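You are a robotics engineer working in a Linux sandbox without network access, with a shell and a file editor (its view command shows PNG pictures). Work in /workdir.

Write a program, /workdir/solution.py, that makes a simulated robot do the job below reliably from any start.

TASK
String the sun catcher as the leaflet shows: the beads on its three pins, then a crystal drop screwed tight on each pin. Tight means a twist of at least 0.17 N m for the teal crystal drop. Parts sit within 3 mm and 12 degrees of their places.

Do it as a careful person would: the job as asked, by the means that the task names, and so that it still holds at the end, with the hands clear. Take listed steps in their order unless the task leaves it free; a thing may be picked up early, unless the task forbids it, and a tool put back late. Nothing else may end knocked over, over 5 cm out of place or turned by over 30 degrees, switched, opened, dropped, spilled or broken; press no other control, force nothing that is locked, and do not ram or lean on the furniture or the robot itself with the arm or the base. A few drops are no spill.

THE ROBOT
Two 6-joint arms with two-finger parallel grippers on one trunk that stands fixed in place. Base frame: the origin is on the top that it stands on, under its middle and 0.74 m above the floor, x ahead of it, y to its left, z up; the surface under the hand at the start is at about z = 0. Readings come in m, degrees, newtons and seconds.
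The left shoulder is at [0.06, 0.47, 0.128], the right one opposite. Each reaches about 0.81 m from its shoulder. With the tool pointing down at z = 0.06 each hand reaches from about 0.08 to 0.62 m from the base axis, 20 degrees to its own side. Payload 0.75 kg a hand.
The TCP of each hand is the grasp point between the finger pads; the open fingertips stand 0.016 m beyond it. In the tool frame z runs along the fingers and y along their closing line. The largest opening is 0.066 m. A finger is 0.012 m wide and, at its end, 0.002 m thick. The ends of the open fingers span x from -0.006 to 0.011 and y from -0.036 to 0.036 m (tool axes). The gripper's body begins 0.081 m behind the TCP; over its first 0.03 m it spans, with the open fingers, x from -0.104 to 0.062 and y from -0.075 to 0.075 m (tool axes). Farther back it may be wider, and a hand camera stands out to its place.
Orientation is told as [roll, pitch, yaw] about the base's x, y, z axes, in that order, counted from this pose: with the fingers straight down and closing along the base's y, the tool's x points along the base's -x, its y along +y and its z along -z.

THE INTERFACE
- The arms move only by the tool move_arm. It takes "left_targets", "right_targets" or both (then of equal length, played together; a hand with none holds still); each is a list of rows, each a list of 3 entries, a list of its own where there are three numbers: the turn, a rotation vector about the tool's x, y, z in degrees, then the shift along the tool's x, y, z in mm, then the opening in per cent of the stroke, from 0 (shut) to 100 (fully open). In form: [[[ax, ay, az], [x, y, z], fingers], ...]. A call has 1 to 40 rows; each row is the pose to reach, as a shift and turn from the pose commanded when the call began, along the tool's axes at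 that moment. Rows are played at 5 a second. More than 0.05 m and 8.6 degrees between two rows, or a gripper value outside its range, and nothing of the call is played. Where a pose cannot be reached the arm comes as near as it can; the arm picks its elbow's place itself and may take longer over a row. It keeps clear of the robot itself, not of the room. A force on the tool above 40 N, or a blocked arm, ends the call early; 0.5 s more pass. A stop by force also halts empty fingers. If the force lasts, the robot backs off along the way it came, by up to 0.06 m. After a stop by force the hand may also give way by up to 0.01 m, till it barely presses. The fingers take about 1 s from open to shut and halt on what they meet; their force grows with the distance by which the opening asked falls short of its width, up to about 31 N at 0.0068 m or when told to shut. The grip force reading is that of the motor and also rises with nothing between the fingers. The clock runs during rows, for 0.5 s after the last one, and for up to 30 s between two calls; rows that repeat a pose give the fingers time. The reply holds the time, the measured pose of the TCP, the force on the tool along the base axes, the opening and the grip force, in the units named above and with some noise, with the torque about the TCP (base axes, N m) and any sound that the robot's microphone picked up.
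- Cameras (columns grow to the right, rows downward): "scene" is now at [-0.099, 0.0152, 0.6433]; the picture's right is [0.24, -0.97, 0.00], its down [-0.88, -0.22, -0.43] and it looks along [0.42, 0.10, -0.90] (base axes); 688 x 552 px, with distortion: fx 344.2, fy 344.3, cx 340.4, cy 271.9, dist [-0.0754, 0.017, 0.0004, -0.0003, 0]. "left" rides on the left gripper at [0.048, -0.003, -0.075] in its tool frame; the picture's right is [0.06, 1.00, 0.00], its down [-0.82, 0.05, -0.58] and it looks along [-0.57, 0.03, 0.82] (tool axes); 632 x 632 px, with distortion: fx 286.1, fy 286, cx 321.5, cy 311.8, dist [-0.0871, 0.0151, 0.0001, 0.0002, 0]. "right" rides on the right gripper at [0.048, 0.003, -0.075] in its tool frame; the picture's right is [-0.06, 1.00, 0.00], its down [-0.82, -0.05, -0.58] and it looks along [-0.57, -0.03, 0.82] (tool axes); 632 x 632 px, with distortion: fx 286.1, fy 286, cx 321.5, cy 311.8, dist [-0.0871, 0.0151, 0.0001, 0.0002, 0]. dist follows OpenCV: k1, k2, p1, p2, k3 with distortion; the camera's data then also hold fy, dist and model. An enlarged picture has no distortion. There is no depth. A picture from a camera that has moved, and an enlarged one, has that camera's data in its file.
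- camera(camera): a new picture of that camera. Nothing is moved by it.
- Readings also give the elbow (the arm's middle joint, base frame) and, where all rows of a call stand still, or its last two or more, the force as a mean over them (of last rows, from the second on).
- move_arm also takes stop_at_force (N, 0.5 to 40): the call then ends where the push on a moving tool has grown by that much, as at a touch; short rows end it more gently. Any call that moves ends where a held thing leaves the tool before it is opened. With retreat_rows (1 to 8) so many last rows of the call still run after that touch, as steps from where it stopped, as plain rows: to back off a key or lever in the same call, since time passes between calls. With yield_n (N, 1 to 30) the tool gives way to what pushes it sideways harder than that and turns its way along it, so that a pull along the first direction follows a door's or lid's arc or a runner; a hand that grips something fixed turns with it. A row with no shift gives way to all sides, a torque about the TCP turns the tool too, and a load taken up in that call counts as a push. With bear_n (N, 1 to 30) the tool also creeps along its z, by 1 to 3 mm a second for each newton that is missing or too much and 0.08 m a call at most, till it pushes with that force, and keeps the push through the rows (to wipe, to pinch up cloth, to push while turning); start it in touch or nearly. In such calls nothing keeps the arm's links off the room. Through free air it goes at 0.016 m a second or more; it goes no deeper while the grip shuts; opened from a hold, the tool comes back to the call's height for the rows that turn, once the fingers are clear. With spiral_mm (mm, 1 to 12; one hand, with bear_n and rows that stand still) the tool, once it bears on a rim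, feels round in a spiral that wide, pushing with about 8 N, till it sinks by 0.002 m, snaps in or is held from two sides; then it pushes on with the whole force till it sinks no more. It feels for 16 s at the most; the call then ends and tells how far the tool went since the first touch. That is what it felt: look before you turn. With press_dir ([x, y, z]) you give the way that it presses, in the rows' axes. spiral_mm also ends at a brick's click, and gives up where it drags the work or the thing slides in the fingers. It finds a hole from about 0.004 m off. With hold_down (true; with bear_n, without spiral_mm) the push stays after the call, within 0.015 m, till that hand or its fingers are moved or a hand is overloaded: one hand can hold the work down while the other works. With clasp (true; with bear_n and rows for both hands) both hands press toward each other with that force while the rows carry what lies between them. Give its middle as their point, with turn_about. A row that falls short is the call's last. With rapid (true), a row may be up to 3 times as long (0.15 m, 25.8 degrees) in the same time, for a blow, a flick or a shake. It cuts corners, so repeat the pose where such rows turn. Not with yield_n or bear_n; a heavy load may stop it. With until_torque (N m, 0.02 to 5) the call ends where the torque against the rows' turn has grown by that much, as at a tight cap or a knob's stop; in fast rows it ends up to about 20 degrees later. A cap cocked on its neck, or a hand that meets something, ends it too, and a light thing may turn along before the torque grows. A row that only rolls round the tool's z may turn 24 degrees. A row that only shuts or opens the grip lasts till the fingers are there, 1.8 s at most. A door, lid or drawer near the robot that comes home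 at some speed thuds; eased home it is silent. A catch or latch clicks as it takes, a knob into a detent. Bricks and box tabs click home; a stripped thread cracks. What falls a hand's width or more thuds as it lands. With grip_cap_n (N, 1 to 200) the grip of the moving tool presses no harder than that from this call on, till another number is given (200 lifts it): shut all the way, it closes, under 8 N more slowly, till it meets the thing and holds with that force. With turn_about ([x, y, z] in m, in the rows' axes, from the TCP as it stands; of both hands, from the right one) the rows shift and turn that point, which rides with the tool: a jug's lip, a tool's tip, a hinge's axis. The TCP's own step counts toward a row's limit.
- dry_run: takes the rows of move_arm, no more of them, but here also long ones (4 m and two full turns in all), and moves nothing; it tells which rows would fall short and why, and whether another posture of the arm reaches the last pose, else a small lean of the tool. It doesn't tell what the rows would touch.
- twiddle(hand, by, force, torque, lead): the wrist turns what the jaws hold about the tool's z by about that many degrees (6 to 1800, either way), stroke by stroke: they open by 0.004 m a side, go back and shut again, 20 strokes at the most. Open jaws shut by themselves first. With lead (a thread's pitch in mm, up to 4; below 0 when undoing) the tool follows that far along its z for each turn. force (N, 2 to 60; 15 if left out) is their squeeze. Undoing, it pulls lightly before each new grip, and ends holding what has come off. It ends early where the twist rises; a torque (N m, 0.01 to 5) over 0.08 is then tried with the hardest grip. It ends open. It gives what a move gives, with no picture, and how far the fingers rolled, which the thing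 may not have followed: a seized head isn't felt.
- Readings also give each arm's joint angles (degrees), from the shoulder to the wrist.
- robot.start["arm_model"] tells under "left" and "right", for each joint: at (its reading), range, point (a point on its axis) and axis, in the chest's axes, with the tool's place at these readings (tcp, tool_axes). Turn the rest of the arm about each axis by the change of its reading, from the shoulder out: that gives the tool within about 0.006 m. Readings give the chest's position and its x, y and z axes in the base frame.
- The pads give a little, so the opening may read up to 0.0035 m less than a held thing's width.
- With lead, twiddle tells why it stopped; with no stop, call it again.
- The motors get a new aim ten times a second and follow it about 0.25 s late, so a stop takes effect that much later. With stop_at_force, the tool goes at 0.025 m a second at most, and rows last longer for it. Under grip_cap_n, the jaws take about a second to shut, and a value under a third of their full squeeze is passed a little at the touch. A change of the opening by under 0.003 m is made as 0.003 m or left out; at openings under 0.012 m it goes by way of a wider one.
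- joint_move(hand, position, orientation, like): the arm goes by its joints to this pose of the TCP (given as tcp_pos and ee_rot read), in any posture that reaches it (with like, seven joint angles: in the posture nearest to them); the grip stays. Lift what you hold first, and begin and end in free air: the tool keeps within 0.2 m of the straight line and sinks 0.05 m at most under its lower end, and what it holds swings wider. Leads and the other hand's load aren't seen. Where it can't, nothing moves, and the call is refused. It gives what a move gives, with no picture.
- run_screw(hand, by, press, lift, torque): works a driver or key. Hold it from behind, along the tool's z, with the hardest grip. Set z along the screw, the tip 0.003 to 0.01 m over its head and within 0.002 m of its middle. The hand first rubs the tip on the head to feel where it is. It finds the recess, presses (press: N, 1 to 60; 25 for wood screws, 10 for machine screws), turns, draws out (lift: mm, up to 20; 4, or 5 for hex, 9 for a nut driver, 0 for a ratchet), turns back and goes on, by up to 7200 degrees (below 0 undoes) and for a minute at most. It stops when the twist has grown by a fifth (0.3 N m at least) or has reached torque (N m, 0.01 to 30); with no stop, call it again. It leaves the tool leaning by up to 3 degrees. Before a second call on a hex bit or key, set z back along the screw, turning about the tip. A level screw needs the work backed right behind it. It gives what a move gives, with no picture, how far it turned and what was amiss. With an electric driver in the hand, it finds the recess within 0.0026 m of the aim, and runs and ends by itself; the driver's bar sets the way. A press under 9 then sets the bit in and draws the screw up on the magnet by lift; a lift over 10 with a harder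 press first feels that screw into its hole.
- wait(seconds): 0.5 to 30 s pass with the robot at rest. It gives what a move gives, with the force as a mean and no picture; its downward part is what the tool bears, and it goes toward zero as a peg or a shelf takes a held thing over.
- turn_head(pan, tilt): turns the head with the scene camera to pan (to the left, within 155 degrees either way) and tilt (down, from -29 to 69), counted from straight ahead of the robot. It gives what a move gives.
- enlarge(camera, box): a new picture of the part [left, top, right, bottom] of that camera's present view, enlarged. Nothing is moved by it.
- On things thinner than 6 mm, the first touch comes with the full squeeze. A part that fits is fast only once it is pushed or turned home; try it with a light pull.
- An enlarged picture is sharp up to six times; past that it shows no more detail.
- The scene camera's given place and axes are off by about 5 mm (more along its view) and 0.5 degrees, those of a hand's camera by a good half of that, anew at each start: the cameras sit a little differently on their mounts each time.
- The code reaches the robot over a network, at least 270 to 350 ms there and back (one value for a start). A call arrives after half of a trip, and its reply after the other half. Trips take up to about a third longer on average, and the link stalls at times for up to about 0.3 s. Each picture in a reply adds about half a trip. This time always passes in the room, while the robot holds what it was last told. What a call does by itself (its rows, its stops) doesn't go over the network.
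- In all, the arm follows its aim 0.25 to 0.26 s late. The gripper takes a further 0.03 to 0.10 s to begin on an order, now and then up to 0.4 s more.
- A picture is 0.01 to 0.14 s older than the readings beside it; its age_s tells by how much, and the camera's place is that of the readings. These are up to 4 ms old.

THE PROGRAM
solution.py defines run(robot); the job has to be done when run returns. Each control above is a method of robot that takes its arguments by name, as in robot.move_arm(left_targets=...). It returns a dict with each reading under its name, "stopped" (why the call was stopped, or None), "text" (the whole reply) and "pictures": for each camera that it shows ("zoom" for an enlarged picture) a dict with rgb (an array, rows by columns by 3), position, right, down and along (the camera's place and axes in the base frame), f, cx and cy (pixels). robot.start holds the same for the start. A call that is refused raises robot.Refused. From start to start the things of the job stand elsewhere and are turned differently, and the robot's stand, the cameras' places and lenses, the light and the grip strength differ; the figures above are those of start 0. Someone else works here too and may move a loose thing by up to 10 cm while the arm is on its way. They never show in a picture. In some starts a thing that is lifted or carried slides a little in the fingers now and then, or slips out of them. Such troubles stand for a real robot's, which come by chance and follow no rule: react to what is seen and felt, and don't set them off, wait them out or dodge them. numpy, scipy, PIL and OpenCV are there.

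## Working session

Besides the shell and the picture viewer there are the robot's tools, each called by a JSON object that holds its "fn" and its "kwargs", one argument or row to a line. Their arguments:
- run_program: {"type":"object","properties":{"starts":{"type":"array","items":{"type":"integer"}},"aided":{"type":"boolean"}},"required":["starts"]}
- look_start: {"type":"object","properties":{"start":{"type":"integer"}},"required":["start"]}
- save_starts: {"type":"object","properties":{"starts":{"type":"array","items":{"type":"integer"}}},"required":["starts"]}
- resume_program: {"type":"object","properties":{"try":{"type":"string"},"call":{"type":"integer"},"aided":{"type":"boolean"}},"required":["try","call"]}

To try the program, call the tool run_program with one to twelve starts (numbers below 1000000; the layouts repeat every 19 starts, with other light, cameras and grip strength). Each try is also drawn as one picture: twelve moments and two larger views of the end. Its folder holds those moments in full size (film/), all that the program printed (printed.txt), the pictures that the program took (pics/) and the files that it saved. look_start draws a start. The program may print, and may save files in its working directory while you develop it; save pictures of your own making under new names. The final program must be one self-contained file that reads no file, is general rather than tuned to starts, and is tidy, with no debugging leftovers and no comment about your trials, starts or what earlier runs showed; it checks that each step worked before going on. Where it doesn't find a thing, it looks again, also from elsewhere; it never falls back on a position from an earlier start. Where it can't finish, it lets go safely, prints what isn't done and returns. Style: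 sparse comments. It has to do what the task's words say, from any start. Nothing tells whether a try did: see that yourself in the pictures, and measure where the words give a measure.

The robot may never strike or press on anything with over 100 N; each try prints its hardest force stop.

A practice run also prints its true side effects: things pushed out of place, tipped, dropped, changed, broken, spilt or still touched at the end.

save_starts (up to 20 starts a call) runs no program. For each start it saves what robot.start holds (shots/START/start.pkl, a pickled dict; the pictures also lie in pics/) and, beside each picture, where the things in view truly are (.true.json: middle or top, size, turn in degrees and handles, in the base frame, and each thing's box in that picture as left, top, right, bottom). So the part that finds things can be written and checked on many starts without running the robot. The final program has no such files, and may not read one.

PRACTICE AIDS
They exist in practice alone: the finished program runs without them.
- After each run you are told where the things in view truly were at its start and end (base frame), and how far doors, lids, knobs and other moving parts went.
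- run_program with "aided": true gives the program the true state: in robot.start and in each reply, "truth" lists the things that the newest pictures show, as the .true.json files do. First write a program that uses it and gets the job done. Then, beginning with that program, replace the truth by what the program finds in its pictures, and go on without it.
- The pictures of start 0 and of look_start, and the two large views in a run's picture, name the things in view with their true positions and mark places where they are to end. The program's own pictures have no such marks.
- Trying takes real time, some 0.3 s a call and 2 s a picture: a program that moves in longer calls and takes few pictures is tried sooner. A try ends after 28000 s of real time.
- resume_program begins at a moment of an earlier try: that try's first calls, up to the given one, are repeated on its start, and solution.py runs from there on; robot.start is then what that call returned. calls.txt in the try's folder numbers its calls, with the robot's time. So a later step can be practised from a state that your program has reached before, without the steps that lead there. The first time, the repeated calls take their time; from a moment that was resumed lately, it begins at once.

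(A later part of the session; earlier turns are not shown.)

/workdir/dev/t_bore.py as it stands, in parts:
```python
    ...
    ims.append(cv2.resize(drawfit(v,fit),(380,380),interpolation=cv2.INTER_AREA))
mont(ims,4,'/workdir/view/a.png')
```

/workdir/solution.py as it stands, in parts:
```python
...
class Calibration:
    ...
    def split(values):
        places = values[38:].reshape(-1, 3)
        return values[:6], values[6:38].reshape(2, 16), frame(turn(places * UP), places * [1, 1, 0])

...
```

{"fn": "run_program", "kwargs": {
  "starts": [5713,5718,5707,5706,5702,5716,5711,5709,5700,5704]
}}

```text
start 5713: the program ran to its end; ended at 1576 s after 1047 calls; force stops 0; side effects: none; picture: runs/035_start5713/film.png
truly, at the start (base frame, m): gold spacer bead middle [0.493, 0.362, 0.005], turned -50.0 degrees; blue barrel bead middle [0.202, 0.154, 0.01], turned -165.0 degrees; white pearl bead middle [0.076, -0.026, 0.008], turned 14.0 degrees; green faceted bead middle [0.124, -0.061, 0.008], turned 101.0 degrees; gold spacer bead middle [0.19, 0.115, 0.005], turned -1.0 degrees; red round bead middle [0.211, -0.019, 0.009], turned -55.0 degrees; white pearl bead middle [0.135, -0.16, 0.008], turned 65.0 degrees; orange faceted bead middle [0.447, 0.289, 0.01], turned 5.0 degrees; white pearl bead middle [0.411, 0.015, 0.008], turned -7.0 degrees; blue barrel bead middle [0.151, -0.01, 0.01], turned 93.0 degrees; green faceted bead middle [0.109, 0.119, 0.008], turned 134.0 degrees; gold spacer bead middle [0.253, 0.388, 0.005], turned -159.0 degrees; blue barrel bead middle [0.157, -0.115, 0.01], turned 120.0 degrees; white pearl bead middle [0.212, -0.122, 0.008], turned 156.0 degrees; green faceted bead middle [0.242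, 0.285, 0.008], turned -45.0 degrees; teal crystal drop middle [0.047, -0.073, 0.01], turned 20.0 degrees
truly, at the end (base frame, m): gold spacer bead middle [0.283, 0.006, 0.051], turned 145.0 degrees; blue barrel bead middle [0.284, 0.061, 0.132], turned -157.0 degrees; white pearl bead middle [0.284, 0.06, 0.08], turned 24.0 degrees; green faceted bead middle [0.282, 0.005, 0.098], turned 53.0 degrees; gold spacer bead middle [0.286, 0.116, 0.051], turned 140.0 degrees; red round bead middle [0.285, 0.06, 0.064], turned -98.0 degrees; white pearl bead middle [0.282, 0.005, 0.083], turned 121.0 degrees; orange faceted bead middle [0.284, 0.06, 0.097], turned 10.0 degrees; white pearl bead middle [0.284, 0.06, 0.114], turned 15.0 degrees; blue barrel bead middle [0.286, 0.115, 0.066], turned 108.0 degrees; green faceted bead middle [0.286, 0.115, 0.098], turned 159.0 degrees; gold spacer bead middle [0.283, 0.06, 0.051], turned 172.0 degrees; blue barrel bead middle [0.283, 0.006, 0.066], turned 172.0 degrees; white pearl bead middle [0.286, 0.116, 0.083], turned 135.0 degrees; green faceted bead middle [0.285, 0.061, 0.149], turned -66.0 degrees; teal crystal drop middle [0.282, 0.006, 0.124], turned 17.0 degrees
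The left drop took a twist of 0.27 N m.
Trouble: the left arm was stopped: out of reach.
The right drop took a twist of 0.28 N m.
The middle drop took a twist of 0.28 N m.
The sun catcher is strung and its drops are tight.

start 5718: the program ran to its end; ended at 1460 s after 944 calls; force stops 0; side effects: none; picture: runs/035_start5718/film.png
truly, at the start (base frame, m): gold spacer bead middle [0.08, 0.242, 0.005], turned -169.0 degrees; blue barrel bead middle [0.296, 0.302, 0.01], turned 51.0 degrees; white pearl bead middle [0.269, -0.131, 0.008], turned -91.0 degrees; green faceted bead middle [0.237, 0.295, 0.008], turned -61.0 degrees; gold spacer bead middle [0.152, -0.159, 0.005], turned -39.0 degrees; red round bead middle [0.397, 0.427, 0.009], turned 106.0 degrees; white pearl bead middle [0.388, -0.082, 0.008], turned 164.0 degrees; orange faceted bead middle [0.311, 0.382, 0.01], turned -144.0 degrees; white pearl bead middle [0.281, -0.015, 0.008], turned 127.0 degrees; blue barrel bead middle [0.38, 0.207, 0.01], turned -95.0 degrees; green faceted bead middle [0.163, 0.25, 0.008], turned 113.0 degrees; gold spacer bead middle [0.161, 0.344, 0.005], turned -93.0 degrees; blue barrel bead middle [0.167, 0.151, 0.01], turned -32.0 degrees; white pearl bead middle [0.107, 0.156, 0.008], turned 100.0 degrees; green faceted bead middle [0.077, 0.326, 0.008], turned -88.0 degrees; teal crystal drop middle [0.425, -0.029, 0.01], turned 38.0 degrees
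truly, at the end (base frame, m): gold spacer bead middle [0.287, 0.215, 0.051], turned -20.0 degrees; blue barrel bead middle [0.286, 0.16, 0.132], turned 37.0 degrees; white pearl bead middle [0.285, 0.104, 0.083], turned -16.0 degrees; green faceted bead middle [0.287, 0.215, 0.098], turned 10.0 degrees; gold spacer bead middle [0.285, 0.105, 0.051], turned 6.0 degrees; red round bead middle [0.286, 0.161, 0.064], turned 43.0 degrees; white pearl bead middle [0.287, 0.215, 0.083], turned -136.0 degrees; orange faceted bead middle [0.286, 0.16, 0.097], turned -178.0 degrees; white pearl bead middle [0.286, 0.161, 0.114], turned 142.0 degrees; blue barrel bead middle [0.286, 0.106, 0.066], turned -169.0 degrees; green faceted bead middle [0.287, 0.16, 0.149], turned 124.0 degrees; gold spacer bead middle [0.286, 0.161, 0.051], turned -116.0 degrees; blue barrel bead middle [0.287, 0.215, 0.066], turned 6.0 degrees; white pearl bead middle [0.286, 0.161, 0.08], turned 129.0 degrees; green faceted bead middle [0.285, 0.105, 0.098], turned -75.0 degrees; teal crystal drop middle [0.286, 0.16, 0.175], turned -131.0 degrees
The left drop took a twist of 0.26 N m.
The right drop took a twist of 0.28 N m.
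The middle drop took a twist of 0.31 N m.
The sun catcher is strung and its drops are tight.

start 5707: the program ran to its end; ended at 1483 s after 981 calls; force stops 0; side effects: none; picture: runs/035_start5707/film.png
truly, at the start (base frame, m): gold spacer bead middle [0.411, 0.092, 0.005], turned 0.0 degrees; blue barrel bead middle [0.344, 0.276, 0.01], turned 114.0 degrees; white pearl bead middle [0.08, -0.208, 0.008], turned 122.0 degrees; green faceted bead middle [0.382, 0.01, 0.008], turned -32.0 degrees; gold spacer bead middle [0.093, -0.049, 0.005], turned -89.0 degrees; red round bead middle [0.174, 0.082, 0.009], turned -125.0 degrees; white pearl bead middle [0.405, -0.03, 0.008], turned -177.0 degrees; orange faceted bead middle [0.344, 0.324, 0.01], turned 105.0 degrees; white pearl bead middle [0.297, -0.236, 0.008], turned 99.0 degrees; blue barrel bead middle [0.219, 0.026, 0.01], turned -4.0 degrees; green faceted bead middle [0.269, 0.315, 0.008], turned -119.0 degrees; gold spacer bead middle [0.303, 0.198, 0.005], turned -35.0 degrees; blue barrel bead middle [0.382, 0.152, 0.01], turned -156.0 degrees; white pearl bead middle [0.135, 0.101, 0.008], turned 86.0 degrees; green faceted bead middle [0.216, 0.164, 0.008], turned -108.0 degrees; teal crystal drop middle [0.313, -0.135, 0.01], turned -23.0 degrees
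truly, at the end (base frame, m): gold spacer bead middle [0.295, 0.117, 0.051], turned 97.0 degrees; blue barrel bead middle [0.289, 0.062, 0.132], turned 77.0 degrees; white pearl bead middle [0.295, 0.116, 0.083], turned -129.0 degrees; green faceted bead middle [0.284, 0.007, 0.098], turned -55.0 degrees; gold spacer bead middle [0.285, 0.007, 0.051], turned -165.0 degrees; red round bead middle [0.289, 0.063, 0.064], turned -140.0 degrees; white pearl bead middle [0.289, 0.062, 0.114], turned 176.0 degrees; orange faceted bead middle [0.29, 0.062, 0.097], turned 77.0 degrees; white pearl bead middle [0.284, 0.008, 0.083], turned 169.0 degrees; blue barrel bead middle [0.285, 0.008, 0.066], turned 106.0 degrees; green faceted bead middle [0.296, 0.117, 0.098], turned -140.0 degrees; gold spacer bead middle [0.29, 0.062, 0.051], turned -63.0 degrees; blue barrel bead middle [0.296, 0.117, 0.066], turned 176.0 degrees; white pearl bead middle [0.29, 0.063, 0.08], turned 88.0 degrees; green faceted bead middle [0.29, 0.062, 0.149], turned -88.0 degrees; teal crystal drop middle [0.289, 0.062, 0.175], turned -131.0 degrees
The left drop took a twist of 0.27 N m.
The right drop took a twist of 0.26 N m.
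The middle drop took a twist of 0.27 N m.
The sun catcher is strung and its drops are tight.

start 5706: the program ran to its end; ended at 1821 s after 1154 calls; force stops 0; side effects: none; picture: runs/035_start5706/film.png
truly, at the start (base frame, m): gold spacer bead middle [0.193, 0.111, 0.005], turned -172.0 degrees; blue barrel bead middle [0.365, -0.026, 0.01], turned -161.0 degrees; white pearl bead middle [0.442, -0.216, 0.008], turned -28.0 degrees; green faceted bead middle [0.401, 0.294, 0.008], turned 171.0 degrees; gold spacer bead middle [0.237, -0.171, 0.005], turned -51.0 degrees; red round bead middle [0.3, 0.217, 0.009], turned -24.0 degrees; white pearl bead middle [0.181, -0.121, 0.008], turned 170.0 degrees; orange faceted bead middle [0.086, 0.166, 0.01], turned 41.0 degrees; white pearl bead middle [0.203, 0.184, 0.008], turned 134.0 degrees; blue barrel bead middle [0.031, -0.068, 0.01], turned 51.0 degrees; green faceted bead middle [0.354, 0.028, 0.008], turned 162.0 degrees; gold spacer bead middle [0.153, 0.231, 0.005], turned -165.0 degrees; blue barrel bead middle [0.332, -0.126, 0.01], turned -76.0 degrees; white pearl bead middle [0.297, -0.279, 0.008], turned -76.0 degrees; green faceted bead middle [0.281, 0.305, 0.008], turned 7.0 degrees; teal crystal drop middle [0.147, -0.004, 0.01], turned -40.0 degrees
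truly, at the end (base frame, m): gold spacer bead middle [0.285, 0.116, 0.051], turned -52.0 degrees; blue barrel bead middle [0.284, 0.061, 0.132], turned -179.0 degrees; white pearl bead middle [0.285, 0.114, 0.083], turned 137.0 degrees; green faceted bead middle [0.286, 0.115, 0.098], turned 121.0 degrees; gold spacer bead middle [0.281, 0.006, 0.051], turned -2.0 degrees; red round bead middle [0.283, 0.06, 0.064], turned -101.0 degrees; white pearl bead middle [0.283, 0.061, 0.114], turned 179.0 degrees; orange faceted bead middle [0.284, 0.06, 0.097], turned 65.0 degrees; white pearl bead middle [0.284, 0.06, 0.08], turned 171.0 degrees; blue barrel bead middle [0.285, 0.116, 0.066], turned 144.0 degrees; green faceted bead middle [0.282, 0.006, 0.098], turned 100.0 degrees; gold spacer bead middle [0.283, 0.061, 0.051], turned -149.0 degrees; blue barrel bead middle [0.283, 0.005, 0.066], turned -62.0 degrees; white pearl bead middle [0.282, 0.005, 0.083], turned -171.0 degrees; green faceted bead middle [0.284, 0.06, 0.149], turned -29.0 degrees; teal crystal drop middle [0.282, 0.005, 0.124], turned -137.0 degrees
Trouble: a red part is not where it was seen.
Trouble: the white part does not go on its pin.
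The left drop took a twist of 0.26 N m.
The right drop took a twist of 0.27 N m.
The middle drop took a twist of 0.28 N m.
The sun catcher is strung and its drops are tight.

start 5702: the program ran to its end; ended at 1824 s after 1163 calls; force stops 0; side effects: none; picture: runs/035_start5702/film.png
truly, at the start (base frame, m): gold spacer bead middle [0.368, 0.019, 0.005], turned 146.0 degrees; blue barrel bead middle [0.379, 0.137, 0.01], turned 92.0 degrees; white pearl bead middle [0.313, -0.199, 0.008], turned 27.0 degrees; green faceted bead middle [0.244, 0.406, 0.008], turned 53.0 degrees; gold spacer bead middle [0.081, 0.046, 0.005], turned 98.0 degrees; red round bead middle [0.233, 0.218, 0.009], turned -17.0 degrees; white pearl bead middle [0.416, -0.212, 0.008], turned -82.0 degrees; orange faceted bead middle [0.297, -0.079, 0.01], turned -47.0 degrees; white pearl bead middle [0.554, -0.198, 0.008], turned 111.0 degrees; blue barrel bead middle [0.194, -0.181, 0.01], turned -36.0 degrees; green faceted bead middle [0.117, 0.134, 0.008], turned -122.0 degrees; gold spacer bead middle [0.204, 0.051, 0.005], turned -170.0 degrees; blue barrel bead middle [0.206, 0.002, 0.01], turned 94.0 degrees; white pearl bead middle [0.366, 0.1, 0.008], turned 35.0 degrees; green faceted bead middle [0.151, 0.059, 0.008], turned -126.0 degrees; teal crystal drop middle [0.229, -0.121, 0.01], turned -68.0 degrees
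truly, at the end (base frame, m): gold spacer bead middle [0.284, 0.005, 0.051], turned 66.0 degrees; blue barrel bead middle [0.285, 0.059, 0.132], turned 74.0 degrees; white pearl bead middle [0.286, 0.06, 0.114], turned 107.0 degrees; green faceted bead middle [0.284, 0.115, 0.098], turned 126.0 degrees; gold spacer bead middle [0.285, 0.115, 0.051], turned 170.0 degrees; red round bead middle [0.286, 0.06, 0.064], turned -53.0 degrees; white pearl bead middle [0.285, 0.115, 0.083], turned 116.0 degrees; orange faceted bead middle [0.285, 0.06, 0.097], turned -53.0 degrees; white pearl bead middle [0.285, 0.005, 0.083], turned 177.0 degrees; blue barrel bead middle [0.285, 0.004, 0.066], turned 21.0 degrees; green faceted bead middle [0.285, 0.059, 0.149], turned -112.0 degrees; gold spacer bead middle [0.285, 0.06, 0.051], turned -119.0 degrees; blue barrel bead middle [0.285, 0.114, 0.066], turned -159.0 degrees; white pearl bead middle [0.285, 0.061, 0.08], turned -74.0 degrees; green faceted bead middle [0.284, 0.004, 0.098], turned -113.0 degrees; teal crystal drop middle [0.285, 0.06, 0.175], turned -146.0 degrees
The left drop took a twist of 0.27 N m.
The right drop took a twist of 0.26 N m.
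The middle drop took a twist of 0.29 N m.
The sun catcher is strung and its drops are tight.

start 5716: the program ran to its end; ended at 1660 s after 1030 calls; force stops 0; side effects: none; picture: runs/035_start5716/film.png
truly, at the start (base frame, m): gold spacer bead middle [0.494, 0.315, 0.005], turned -99.0 degrees; blue barrel bead middle [0.129, 0.366, 0.01], turned -119.0 degrees; white pearl bead middle [0.239, -0.193, 0.008], turned 17.0 degrees; green faceted bead middle [0.285, 0.225, 0.008], turned -8.0 degrees; gold spacer bead middle [0.11, -0.01, 0.005], turned 5.0 degrees; red round bead middle [0.255, 0.397, 0.009], turned 16.0 degrees; white pearl bead middle [0.04, -0.159, 0.008], turned 119.0 degrees; orange faceted bead middle [0.156, 0.266, 0.01], turned -109.0 degrees; white pearl bead middle [0.282, 0.184, 0.008], turned -35.0 degrees; blue barrel bead middle [0.33, 0.094, 0.01], turned -92.0 degrees; green faceted bead middle [0.095, 0.061, 0.008], turned -22.0 degrees; gold spacer bead middle [0.37, 0.371, 0.005], turned 106.0 degrees; blue barrel bead middle [0.123, 0.132, 0.01], turned 26.0 degrees; white pearl bead middle [0.345, -0.074, 0.008], turned 90.0 degrees; green faceted bead middle [0.266, 0.295, 0.008], turned -10.0 degrees; teal crystal drop middle [0.278, -0.239, 0.01], turned 42.0 degrees
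truly, at the end (base frame, m): gold spacer bead middle [0.234, 0.005, 0.051], turned 93.0 degrees; blue barrel bead middle [0.235, 0.061, 0.132], turned -167.0 degrees; white pearl bead middle [0.236, 0.005, 0.083], turned 62.0 degrees; green faceted bead middle [0.237, 0.114, 0.098], turned 20.0 degrees; gold spacer bead middle [0.237, 0.115, 0.051], turned 77.0 degrees; red round bead middle [0.236, 0.061, 0.064], turned -24.0 degrees; white pearl bead middle [0.238, 0.115, 0.083], turned -148.0 degrees; orange faceted bead middle [0.235, 0.06, 0.097], turned -115.0 degrees; white pearl bead middle [0.235, 0.06, 0.08], turned -25.0 degrees; blue barrel bead middle [0.235, 0.005, 0.066], turned -119.0 degrees; green faceted bead middle [0.235, 0.005, 0.098], turned 20.0 degrees; gold spacer bead middle [0.235, 0.061, 0.051], turned 70.0 degrees; blue barrel bead middle [0.238, 0.115, 0.066], turned 40.0 degrees; white pearl bead middle [0.236, 0.061, 0.114], turned 85.0 degrees; green faceted bead middle [0.236, 0.06, 0.149], turned -45.0 degrees; teal crystal drop middle [0.236, 0.06, 0.175], turned -2.0 degrees
The left drop took a twist of 0.27 N m.
The right drop took a twist of 0.28 N m.
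The middle drop took a twist of 0.27 N m.
The sun catcher is strung and its drops are tight.

start 5711: the program ran to its end; ended at 1803 s after 1163 calls; force stops 0; side effects: none; picture: runs/035_start5711/film.png
truly, at the start (base frame, m): gold spacer bead middle [0.072, 0.017, 0.005], turned -161.0 degrees; blue barrel bead middle [0.362, 0.139, 0.01], turned -100.0 degrees; white pearl bead middle [0.256, -0.288, 0.008], turned -127.0 degrees; green faceted bead middle [0.203, 0.204, 0.008], turned 77.0 degrees; gold spacer bead middle [0.192, -0.208, 0.005], turned 113.0 degrees; red round bead middle [0.155, 0.109, 0.009], turned 66.0 degrees; white pearl bead middle [0.325, 0.081, 0.008], turned 147.0 degrees; orange faceted bead middle [0.376, 0.297, 0.01], turned -69.0 degrees; white pearl bead middle [0.271, -0.13, 0.008], turned -68.0 degrees; blue barrel bead middle [0.378, -0.015, 0.01], turned 3.0 degrees; green faceted bead middle [0.165, 0.161, 0.008], turned -10.0 degrees; gold spacer bead middle [0.278, 0.26, 0.005], turned -143.0 degrees; blue barrel bead middle [0.334, -0.298, 0.01], turned 108.0 degrees; white pearl bead middle [0.17, -0.252, 0.008], turned 126.0 degrees; green faceted bead middle [0.146, 0.005, 0.008], turned 107.0 degrees; teal crystal drop middle [0.221, -0.119, 0.01], turned 60.0 degrees
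truly, at the end (base frame, m): gold spacer bead middle [0.235, 0.005, 0.051], turned -3.0 degrees; blue barrel bead middle [0.235, 0.061, 0.132], turned -120.0 degrees; white pearl bead middle [0.235, 0.005, 0.083], turned -51.0 degrees; green faceted bead middle [0.235, 0.059, 0.149], turned 56.0 degrees; gold spacer bead middle [0.236, 0.115, 0.051], turned -83.0 degrees; red round bead middle [0.236, 0.06, 0.064], turned 170.0 degrees; white pearl bead middle [0.236, 0.059, 0.08], turned 123.0 degrees; orange faceted bead middle [0.236, 0.059, 0.097], turned -128.0 degrees; white pearl bead middle [0.236, 0.06, 0.114], turned -92.0 degrees; blue barrel bead middle [0.236, 0.115, 0.066], turned -16.0 degrees; green faceted bead middle [0.236, 0.115, 0.098], turned 37.0 degrees; gold spacer bead middle [0.235, 0.059, 0.051], turned -158.0 degrees; blue barrel bead middle [0.235, 0.006, 0.066], turned -164.0 degrees; white pearl bead middle [0.235, 0.115, 0.083], turned -57.0 degrees; green faceted bead middle [0.235, 0.005, 0.098], turned 89.0 degrees; teal crystal drop middle [0.235, 0.06, 0.175], turned -26.0 degrees
The left drop took a twist of 0.27 N m.
The right drop took a twist of 0.27 N m.
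The middle drop took a twist of 0.26 N m.
The sun catcher is strung and its drops are tight.

start 5709: the program ran to its end; ended at 1598 s after 1044 calls; force stops 0; side effects: none; picture: runs/035_start5709/film.png
truly, at the start (base frame, m): gold spacer bead middle [0.221, 0.192, 0.005], turned -73.0 degrees; blue barrel bead middle [0.143, 0.279, 0.01], turned -174.0 degrees; white pearl bead middle [0.294, -0.163, 0.008], turned -169.0 degrees; green faceted bead middle [0.286, 0.3, 0.008], turned -21.0 degrees; gold spacer bead middle [0.391, 0.092, 0.005], turned -127.0 degrees; red round bead middle [0.449, 0.15, 0.009], turned -130.0 degrees; white pearl bead middle [0.384, -0.049, 0.008], turned -70.0 degrees; orange faceted bead middle [0.208, 0.127, 0.01], turned 71.0 degrees; white pearl bead middle [0.402, -0.15, 0.008], turned 113.0 degrees; blue barrel bead middle [0.153, 0.081, 0.01], turned -165.0 degrees; green faceted bead middle [0.185, 0.021, 0.008], turned 178.0 degrees; gold spacer bead middle [0.153, 0.22, 0.005], turned 12.0 degrees; blue barrel bead middle [0.384, 0.138, 0.01], turned -36.0 degrees; white pearl bead middle [0.153, -0.135, 0.008], turned 173.0 degrees; green faceted bead middle [0.391, 0.005, 0.008], turned 42.0 degrees; teal crystal drop middle [0.481, -0.174, 0.01], turned 154.0 degrees
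truly, at the end (base frame, m): gold spacer bead middle [0.288, 0.116, 0.051], turned 62.0 degrees; blue barrel bead middle [0.286, 0.061, 0.132], turned 179.0 degrees; white pearl bead middle [0.288, 0.115, 0.083], turned -102.0 degrees; green faceted bead middle [0.286, 0.061, 0.149], turned -56.0 degrees; gold spacer bead middle [0.282, 0.007, 0.051], turned 94.0 degrees; red round bead middle [0.285, 0.061, 0.064], turned -47.0 degrees; white pearl bead middle [0.285, 0.06, 0.08], turned -79.0 degrees; orange faceted bead middle [0.286, 0.061, 0.097], turned 134.0 degrees; white pearl bead middle [0.283, 0.006, 0.083], turned 153.0 degrees; blue barrel bead middle [0.288, 0.115, 0.066], turned 164.0 degrees; green faceted bead middle [0.289, 0.116, 0.098], turned 25.0 degrees; gold spacer bead middle [0.286, 0.061, 0.051], turned 17.0 degrees; blue barrel bead middle [0.283, 0.006, 0.066], turned -62.0 degrees; white pearl bead middle [0.286, 0.061, 0.114], turned -177.0 degrees; green faceted bead middle [0.283, 0.005, 0.098], turned 21.0 degrees; teal crystal drop middle [0.285, 0.061, 0.175], turned -48.0 degrees
Trouble: a green part is not where it was seen.
The left drop took a twist of 0.27 N m.
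The right drop took a twist of 0.31 N m.
The middle drop took a twist of 0.28 N m.
The sun catcher is strung and its drops are tight.

start 5700: the program ran to its end; ended at 1548 s after 973 calls; force stops 0; side effects: none; picture: runs/035_start5700/film.png
truly, at the start (base frame, m): gold spacer bead middle [0.302, 0.445, 0.005], turned -139.0 degrees; blue barrel bead middle [0.121, 0.211, 0.01], turned 71.0 degrees; white pearl bead middle [0.14, 0.015, 0.008], turned -172.0 degrees; green faceted bead middle [0.061, 0.219, 0.008], turned -92.0 degrees; gold spacer bead middle [0.229, -0.118, 0.005], turned -164.0 degrees; red round bead middle [0.358, 0.392, 0.009], turned -119.0 degrees; white pearl bead middle [0.184, -0.099, 0.008], turned 139.0 degrees; orange faceted bead middle [0.322, 0.046, 0.01], turned 98.0 degrees; white pearl bead middle [0.391, -0.06, 0.008], turned 50.0 degrees; blue barrel bead middle [0.078, -0.138, 0.01], turned 10.0 degrees; green faceted bead middle [0.38, 0.101, 0.008], turned 133.0 degrees; gold spacer bead middle [0.212, 0.255, 0.005], turned 146.0 degrees; blue barrel bead middle [0.14, -0.127, 0.01], turned -51.0 degrees; white pearl bead middle [0.165, 0.117, 0.008], turned -111.0 degrees; green faceted bead middle [0.121, 0.074, 0.008], turned 47.0 degrees; teal crystal drop middle [0.373, 0.168, 0.01], turned -130.0 degrees
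truly, at the end (base frame, m): gold spacer bead middle [0.236, 0.165, 0.051], turned -99.0 degrees; blue barrel bead middle [0.235, 0.111, 0.132], turned 82.0 degrees; white pearl bead middle [0.234, 0.111, 0.114], turned -154.0 degrees; green faceted bead middle [0.235, 0.11, 0.149], turned -68.0 degrees; gold spacer bead middle [0.234, 0.056, 0.051], turned 65.0 degrees; red round bead middle [0.236, 0.11, 0.064], turned -161.0 degrees; white pearl bead middle [0.235, 0.165, 0.083], turned 138.0 degrees; orange faceted bead middle [0.235, 0.111, 0.097], turned 93.0 degrees; white pearl bead middle [0.233, 0.055, 0.083], turned 61.0 degrees; blue barrel bead middle [0.234, 0.056, 0.066], turned 67.0 degrees; green faceted bead middle [0.234, 0.055, 0.098], turned 106.0 degrees; gold spacer bead middle [0.235, 0.11, 0.051], turned 129.0 degrees; blue barrel bead middle [0.236, 0.166, 0.066], turned -17.0 degrees; white pearl bead middle [0.235, 0.111, 0.08], turned -18.0 degrees; green faceted bead middle [0.236, 0.165, 0.098], turned 67.0 degrees; teal crystal drop middle [0.234, 0.055, 0.124], turned 3.0 degrees
The left drop took a twist of 0.27 N m.
The right drop took a twist of 0.26 N m.
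The middle drop took a twist of 0.28 N m.
The sun catcher is strung and its drops are tight.

start 5704: the program ran to its end; ended at 1860 s after 1187 calls; force stops 0; side effects: none; picture: runs/035_start5704/film.png
truly, at the start (base frame, m): gold spacer bead middle [0.378, 0.396, 0.005], turned 117.0 degrees; blue barrel bead middle [0.203, 0.086, 0.01], turned 85.0 degrees; white pearl bead middle [0.362, 0.057, 0.008], turned -15.0 degrees; green faceted bead middle [0.314, 0.264, 0.008], turned -108.0 degrees; gold spacer bead middle [0.497, -0.218, 0.005], turned -131.0 degrees; red round bead middle [0.061, 0.268, 0.009], turned 157.0 degrees; white pearl bead middle [0.442, -0.257, 0.008], turned -33.0 degrees; orange faceted bead middle [0.241, 0.173, 0.01], turned 131.0 degrees; white pearl bead middle [0.131, -0.027, 0.008], turned -99.0 degrees; blue barrel bead middle [0.323, -0.237, 0.01], turned 173.0 degrees; green faceted bead middle [0.272, 0.306, 0.008], turned 0.0 degrees; gold spacer bead middle [0.412, 0.244, 0.005], turned 147.0 degrees; blue barrel bead middle [0.357, -0.147, 0.01], turned 3.0 degrees; white pearl bead middle [0.247, -0.259, 0.008], turned -172.0 degrees; green faceted bead middle [0.194, 0.129, 0.008], turned -103.0 degrees; teal crystal drop middle [0.294, -0.073, 0.01], turned -174.0 degrees
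truly, at the end (base frame, m): gold spacer bead middle [0.28, 0.005, 0.051], turned -61.0 degrees; blue barrel bead middle [0.282, 0.061, 0.132], turned -175.0 degrees; white pearl bead middle [0.281, 0.06, 0.08], turned -19.0 degrees; green faceted bead middle [0.28, 0.005, 0.098], turned -142.0 degrees; gold spacer bead middle [0.284, 0.115, 0.051], turned 45.0 degrees; red round bead middle [0.282, 0.061, 0.064], turned 137.0 degrees; white pearl bead middle [0.28, 0.005, 0.083], turned 38.0 degrees; orange faceted bead middle [0.282, 0.06, 0.097], turned 154.0 degrees; white pearl bead middle [0.282, 0.059, 0.114], turned -89.0 degrees; blue barrel bead middle [0.279, 0.005, 0.066], turned -135.0 degrees; green faceted bead middle [0.282, 0.06, 0.149], turned -32.0 degrees; gold spacer bead middle [0.283, 0.06, 0.051], turned 58.0 degrees; blue barrel bead middle [0.285, 0.115, 0.066], turned -176.0 degrees; white pearl bead middle [0.284, 0.115, 0.083], turned 2.0 degrees; green faceted bead middle [0.284, 0.114, 0.098], turned -77.0 degrees; teal crystal drop middle [0.282, 0.06, 0.175], turned 154.0 degrees
Trouble: a red part is not where it was seen.
Trouble: a gold part is not where it was seen.
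Trouble: a gold part is not where it was seen.
The left drop took a twist of 0.27 N m.
The right drop took a twist of 0.27 N m.
The middle drop took a twist of 0.26 N m.
The sun catcher is strung and its drops are tight.
```

```bash
cd /workdir; cmp solution.py dev/final_035.py && echo same; cat > dev/ends.py <<'E'
import glob,sys,cv2,numpy as np
ims=[]
for d in sorted(glob.glob(f'/workdir/runs/{sys.argv[1]}_start*')):
    f=sorted(glob.glob(d+'/pics/*_zoom.png'),key=lambda f:int(f.split('/')[-1].split('_')[0]))[-1]
    im=cv2.imread(f); h,w=im.shape[:2]; im=cv2.resize(im[h//8:h-h//8,w//5:w-w//5],(300,300),interpolation=cv2.INTER_AREA)
    cv2.putText(im,d.split('start')[1],(4,20),0,0.7,(0,0,255),2); ims.append(im)
while len(ims)%5: ims.append(0*ims[0])
cv2.imwrite('/workdir/view/a.png',np.vstack([np.hstack(ims[i:i+5]) for i in range(0,len(ims),5)]))
E
python3 dev/ends.py 035
```

```text
same
```

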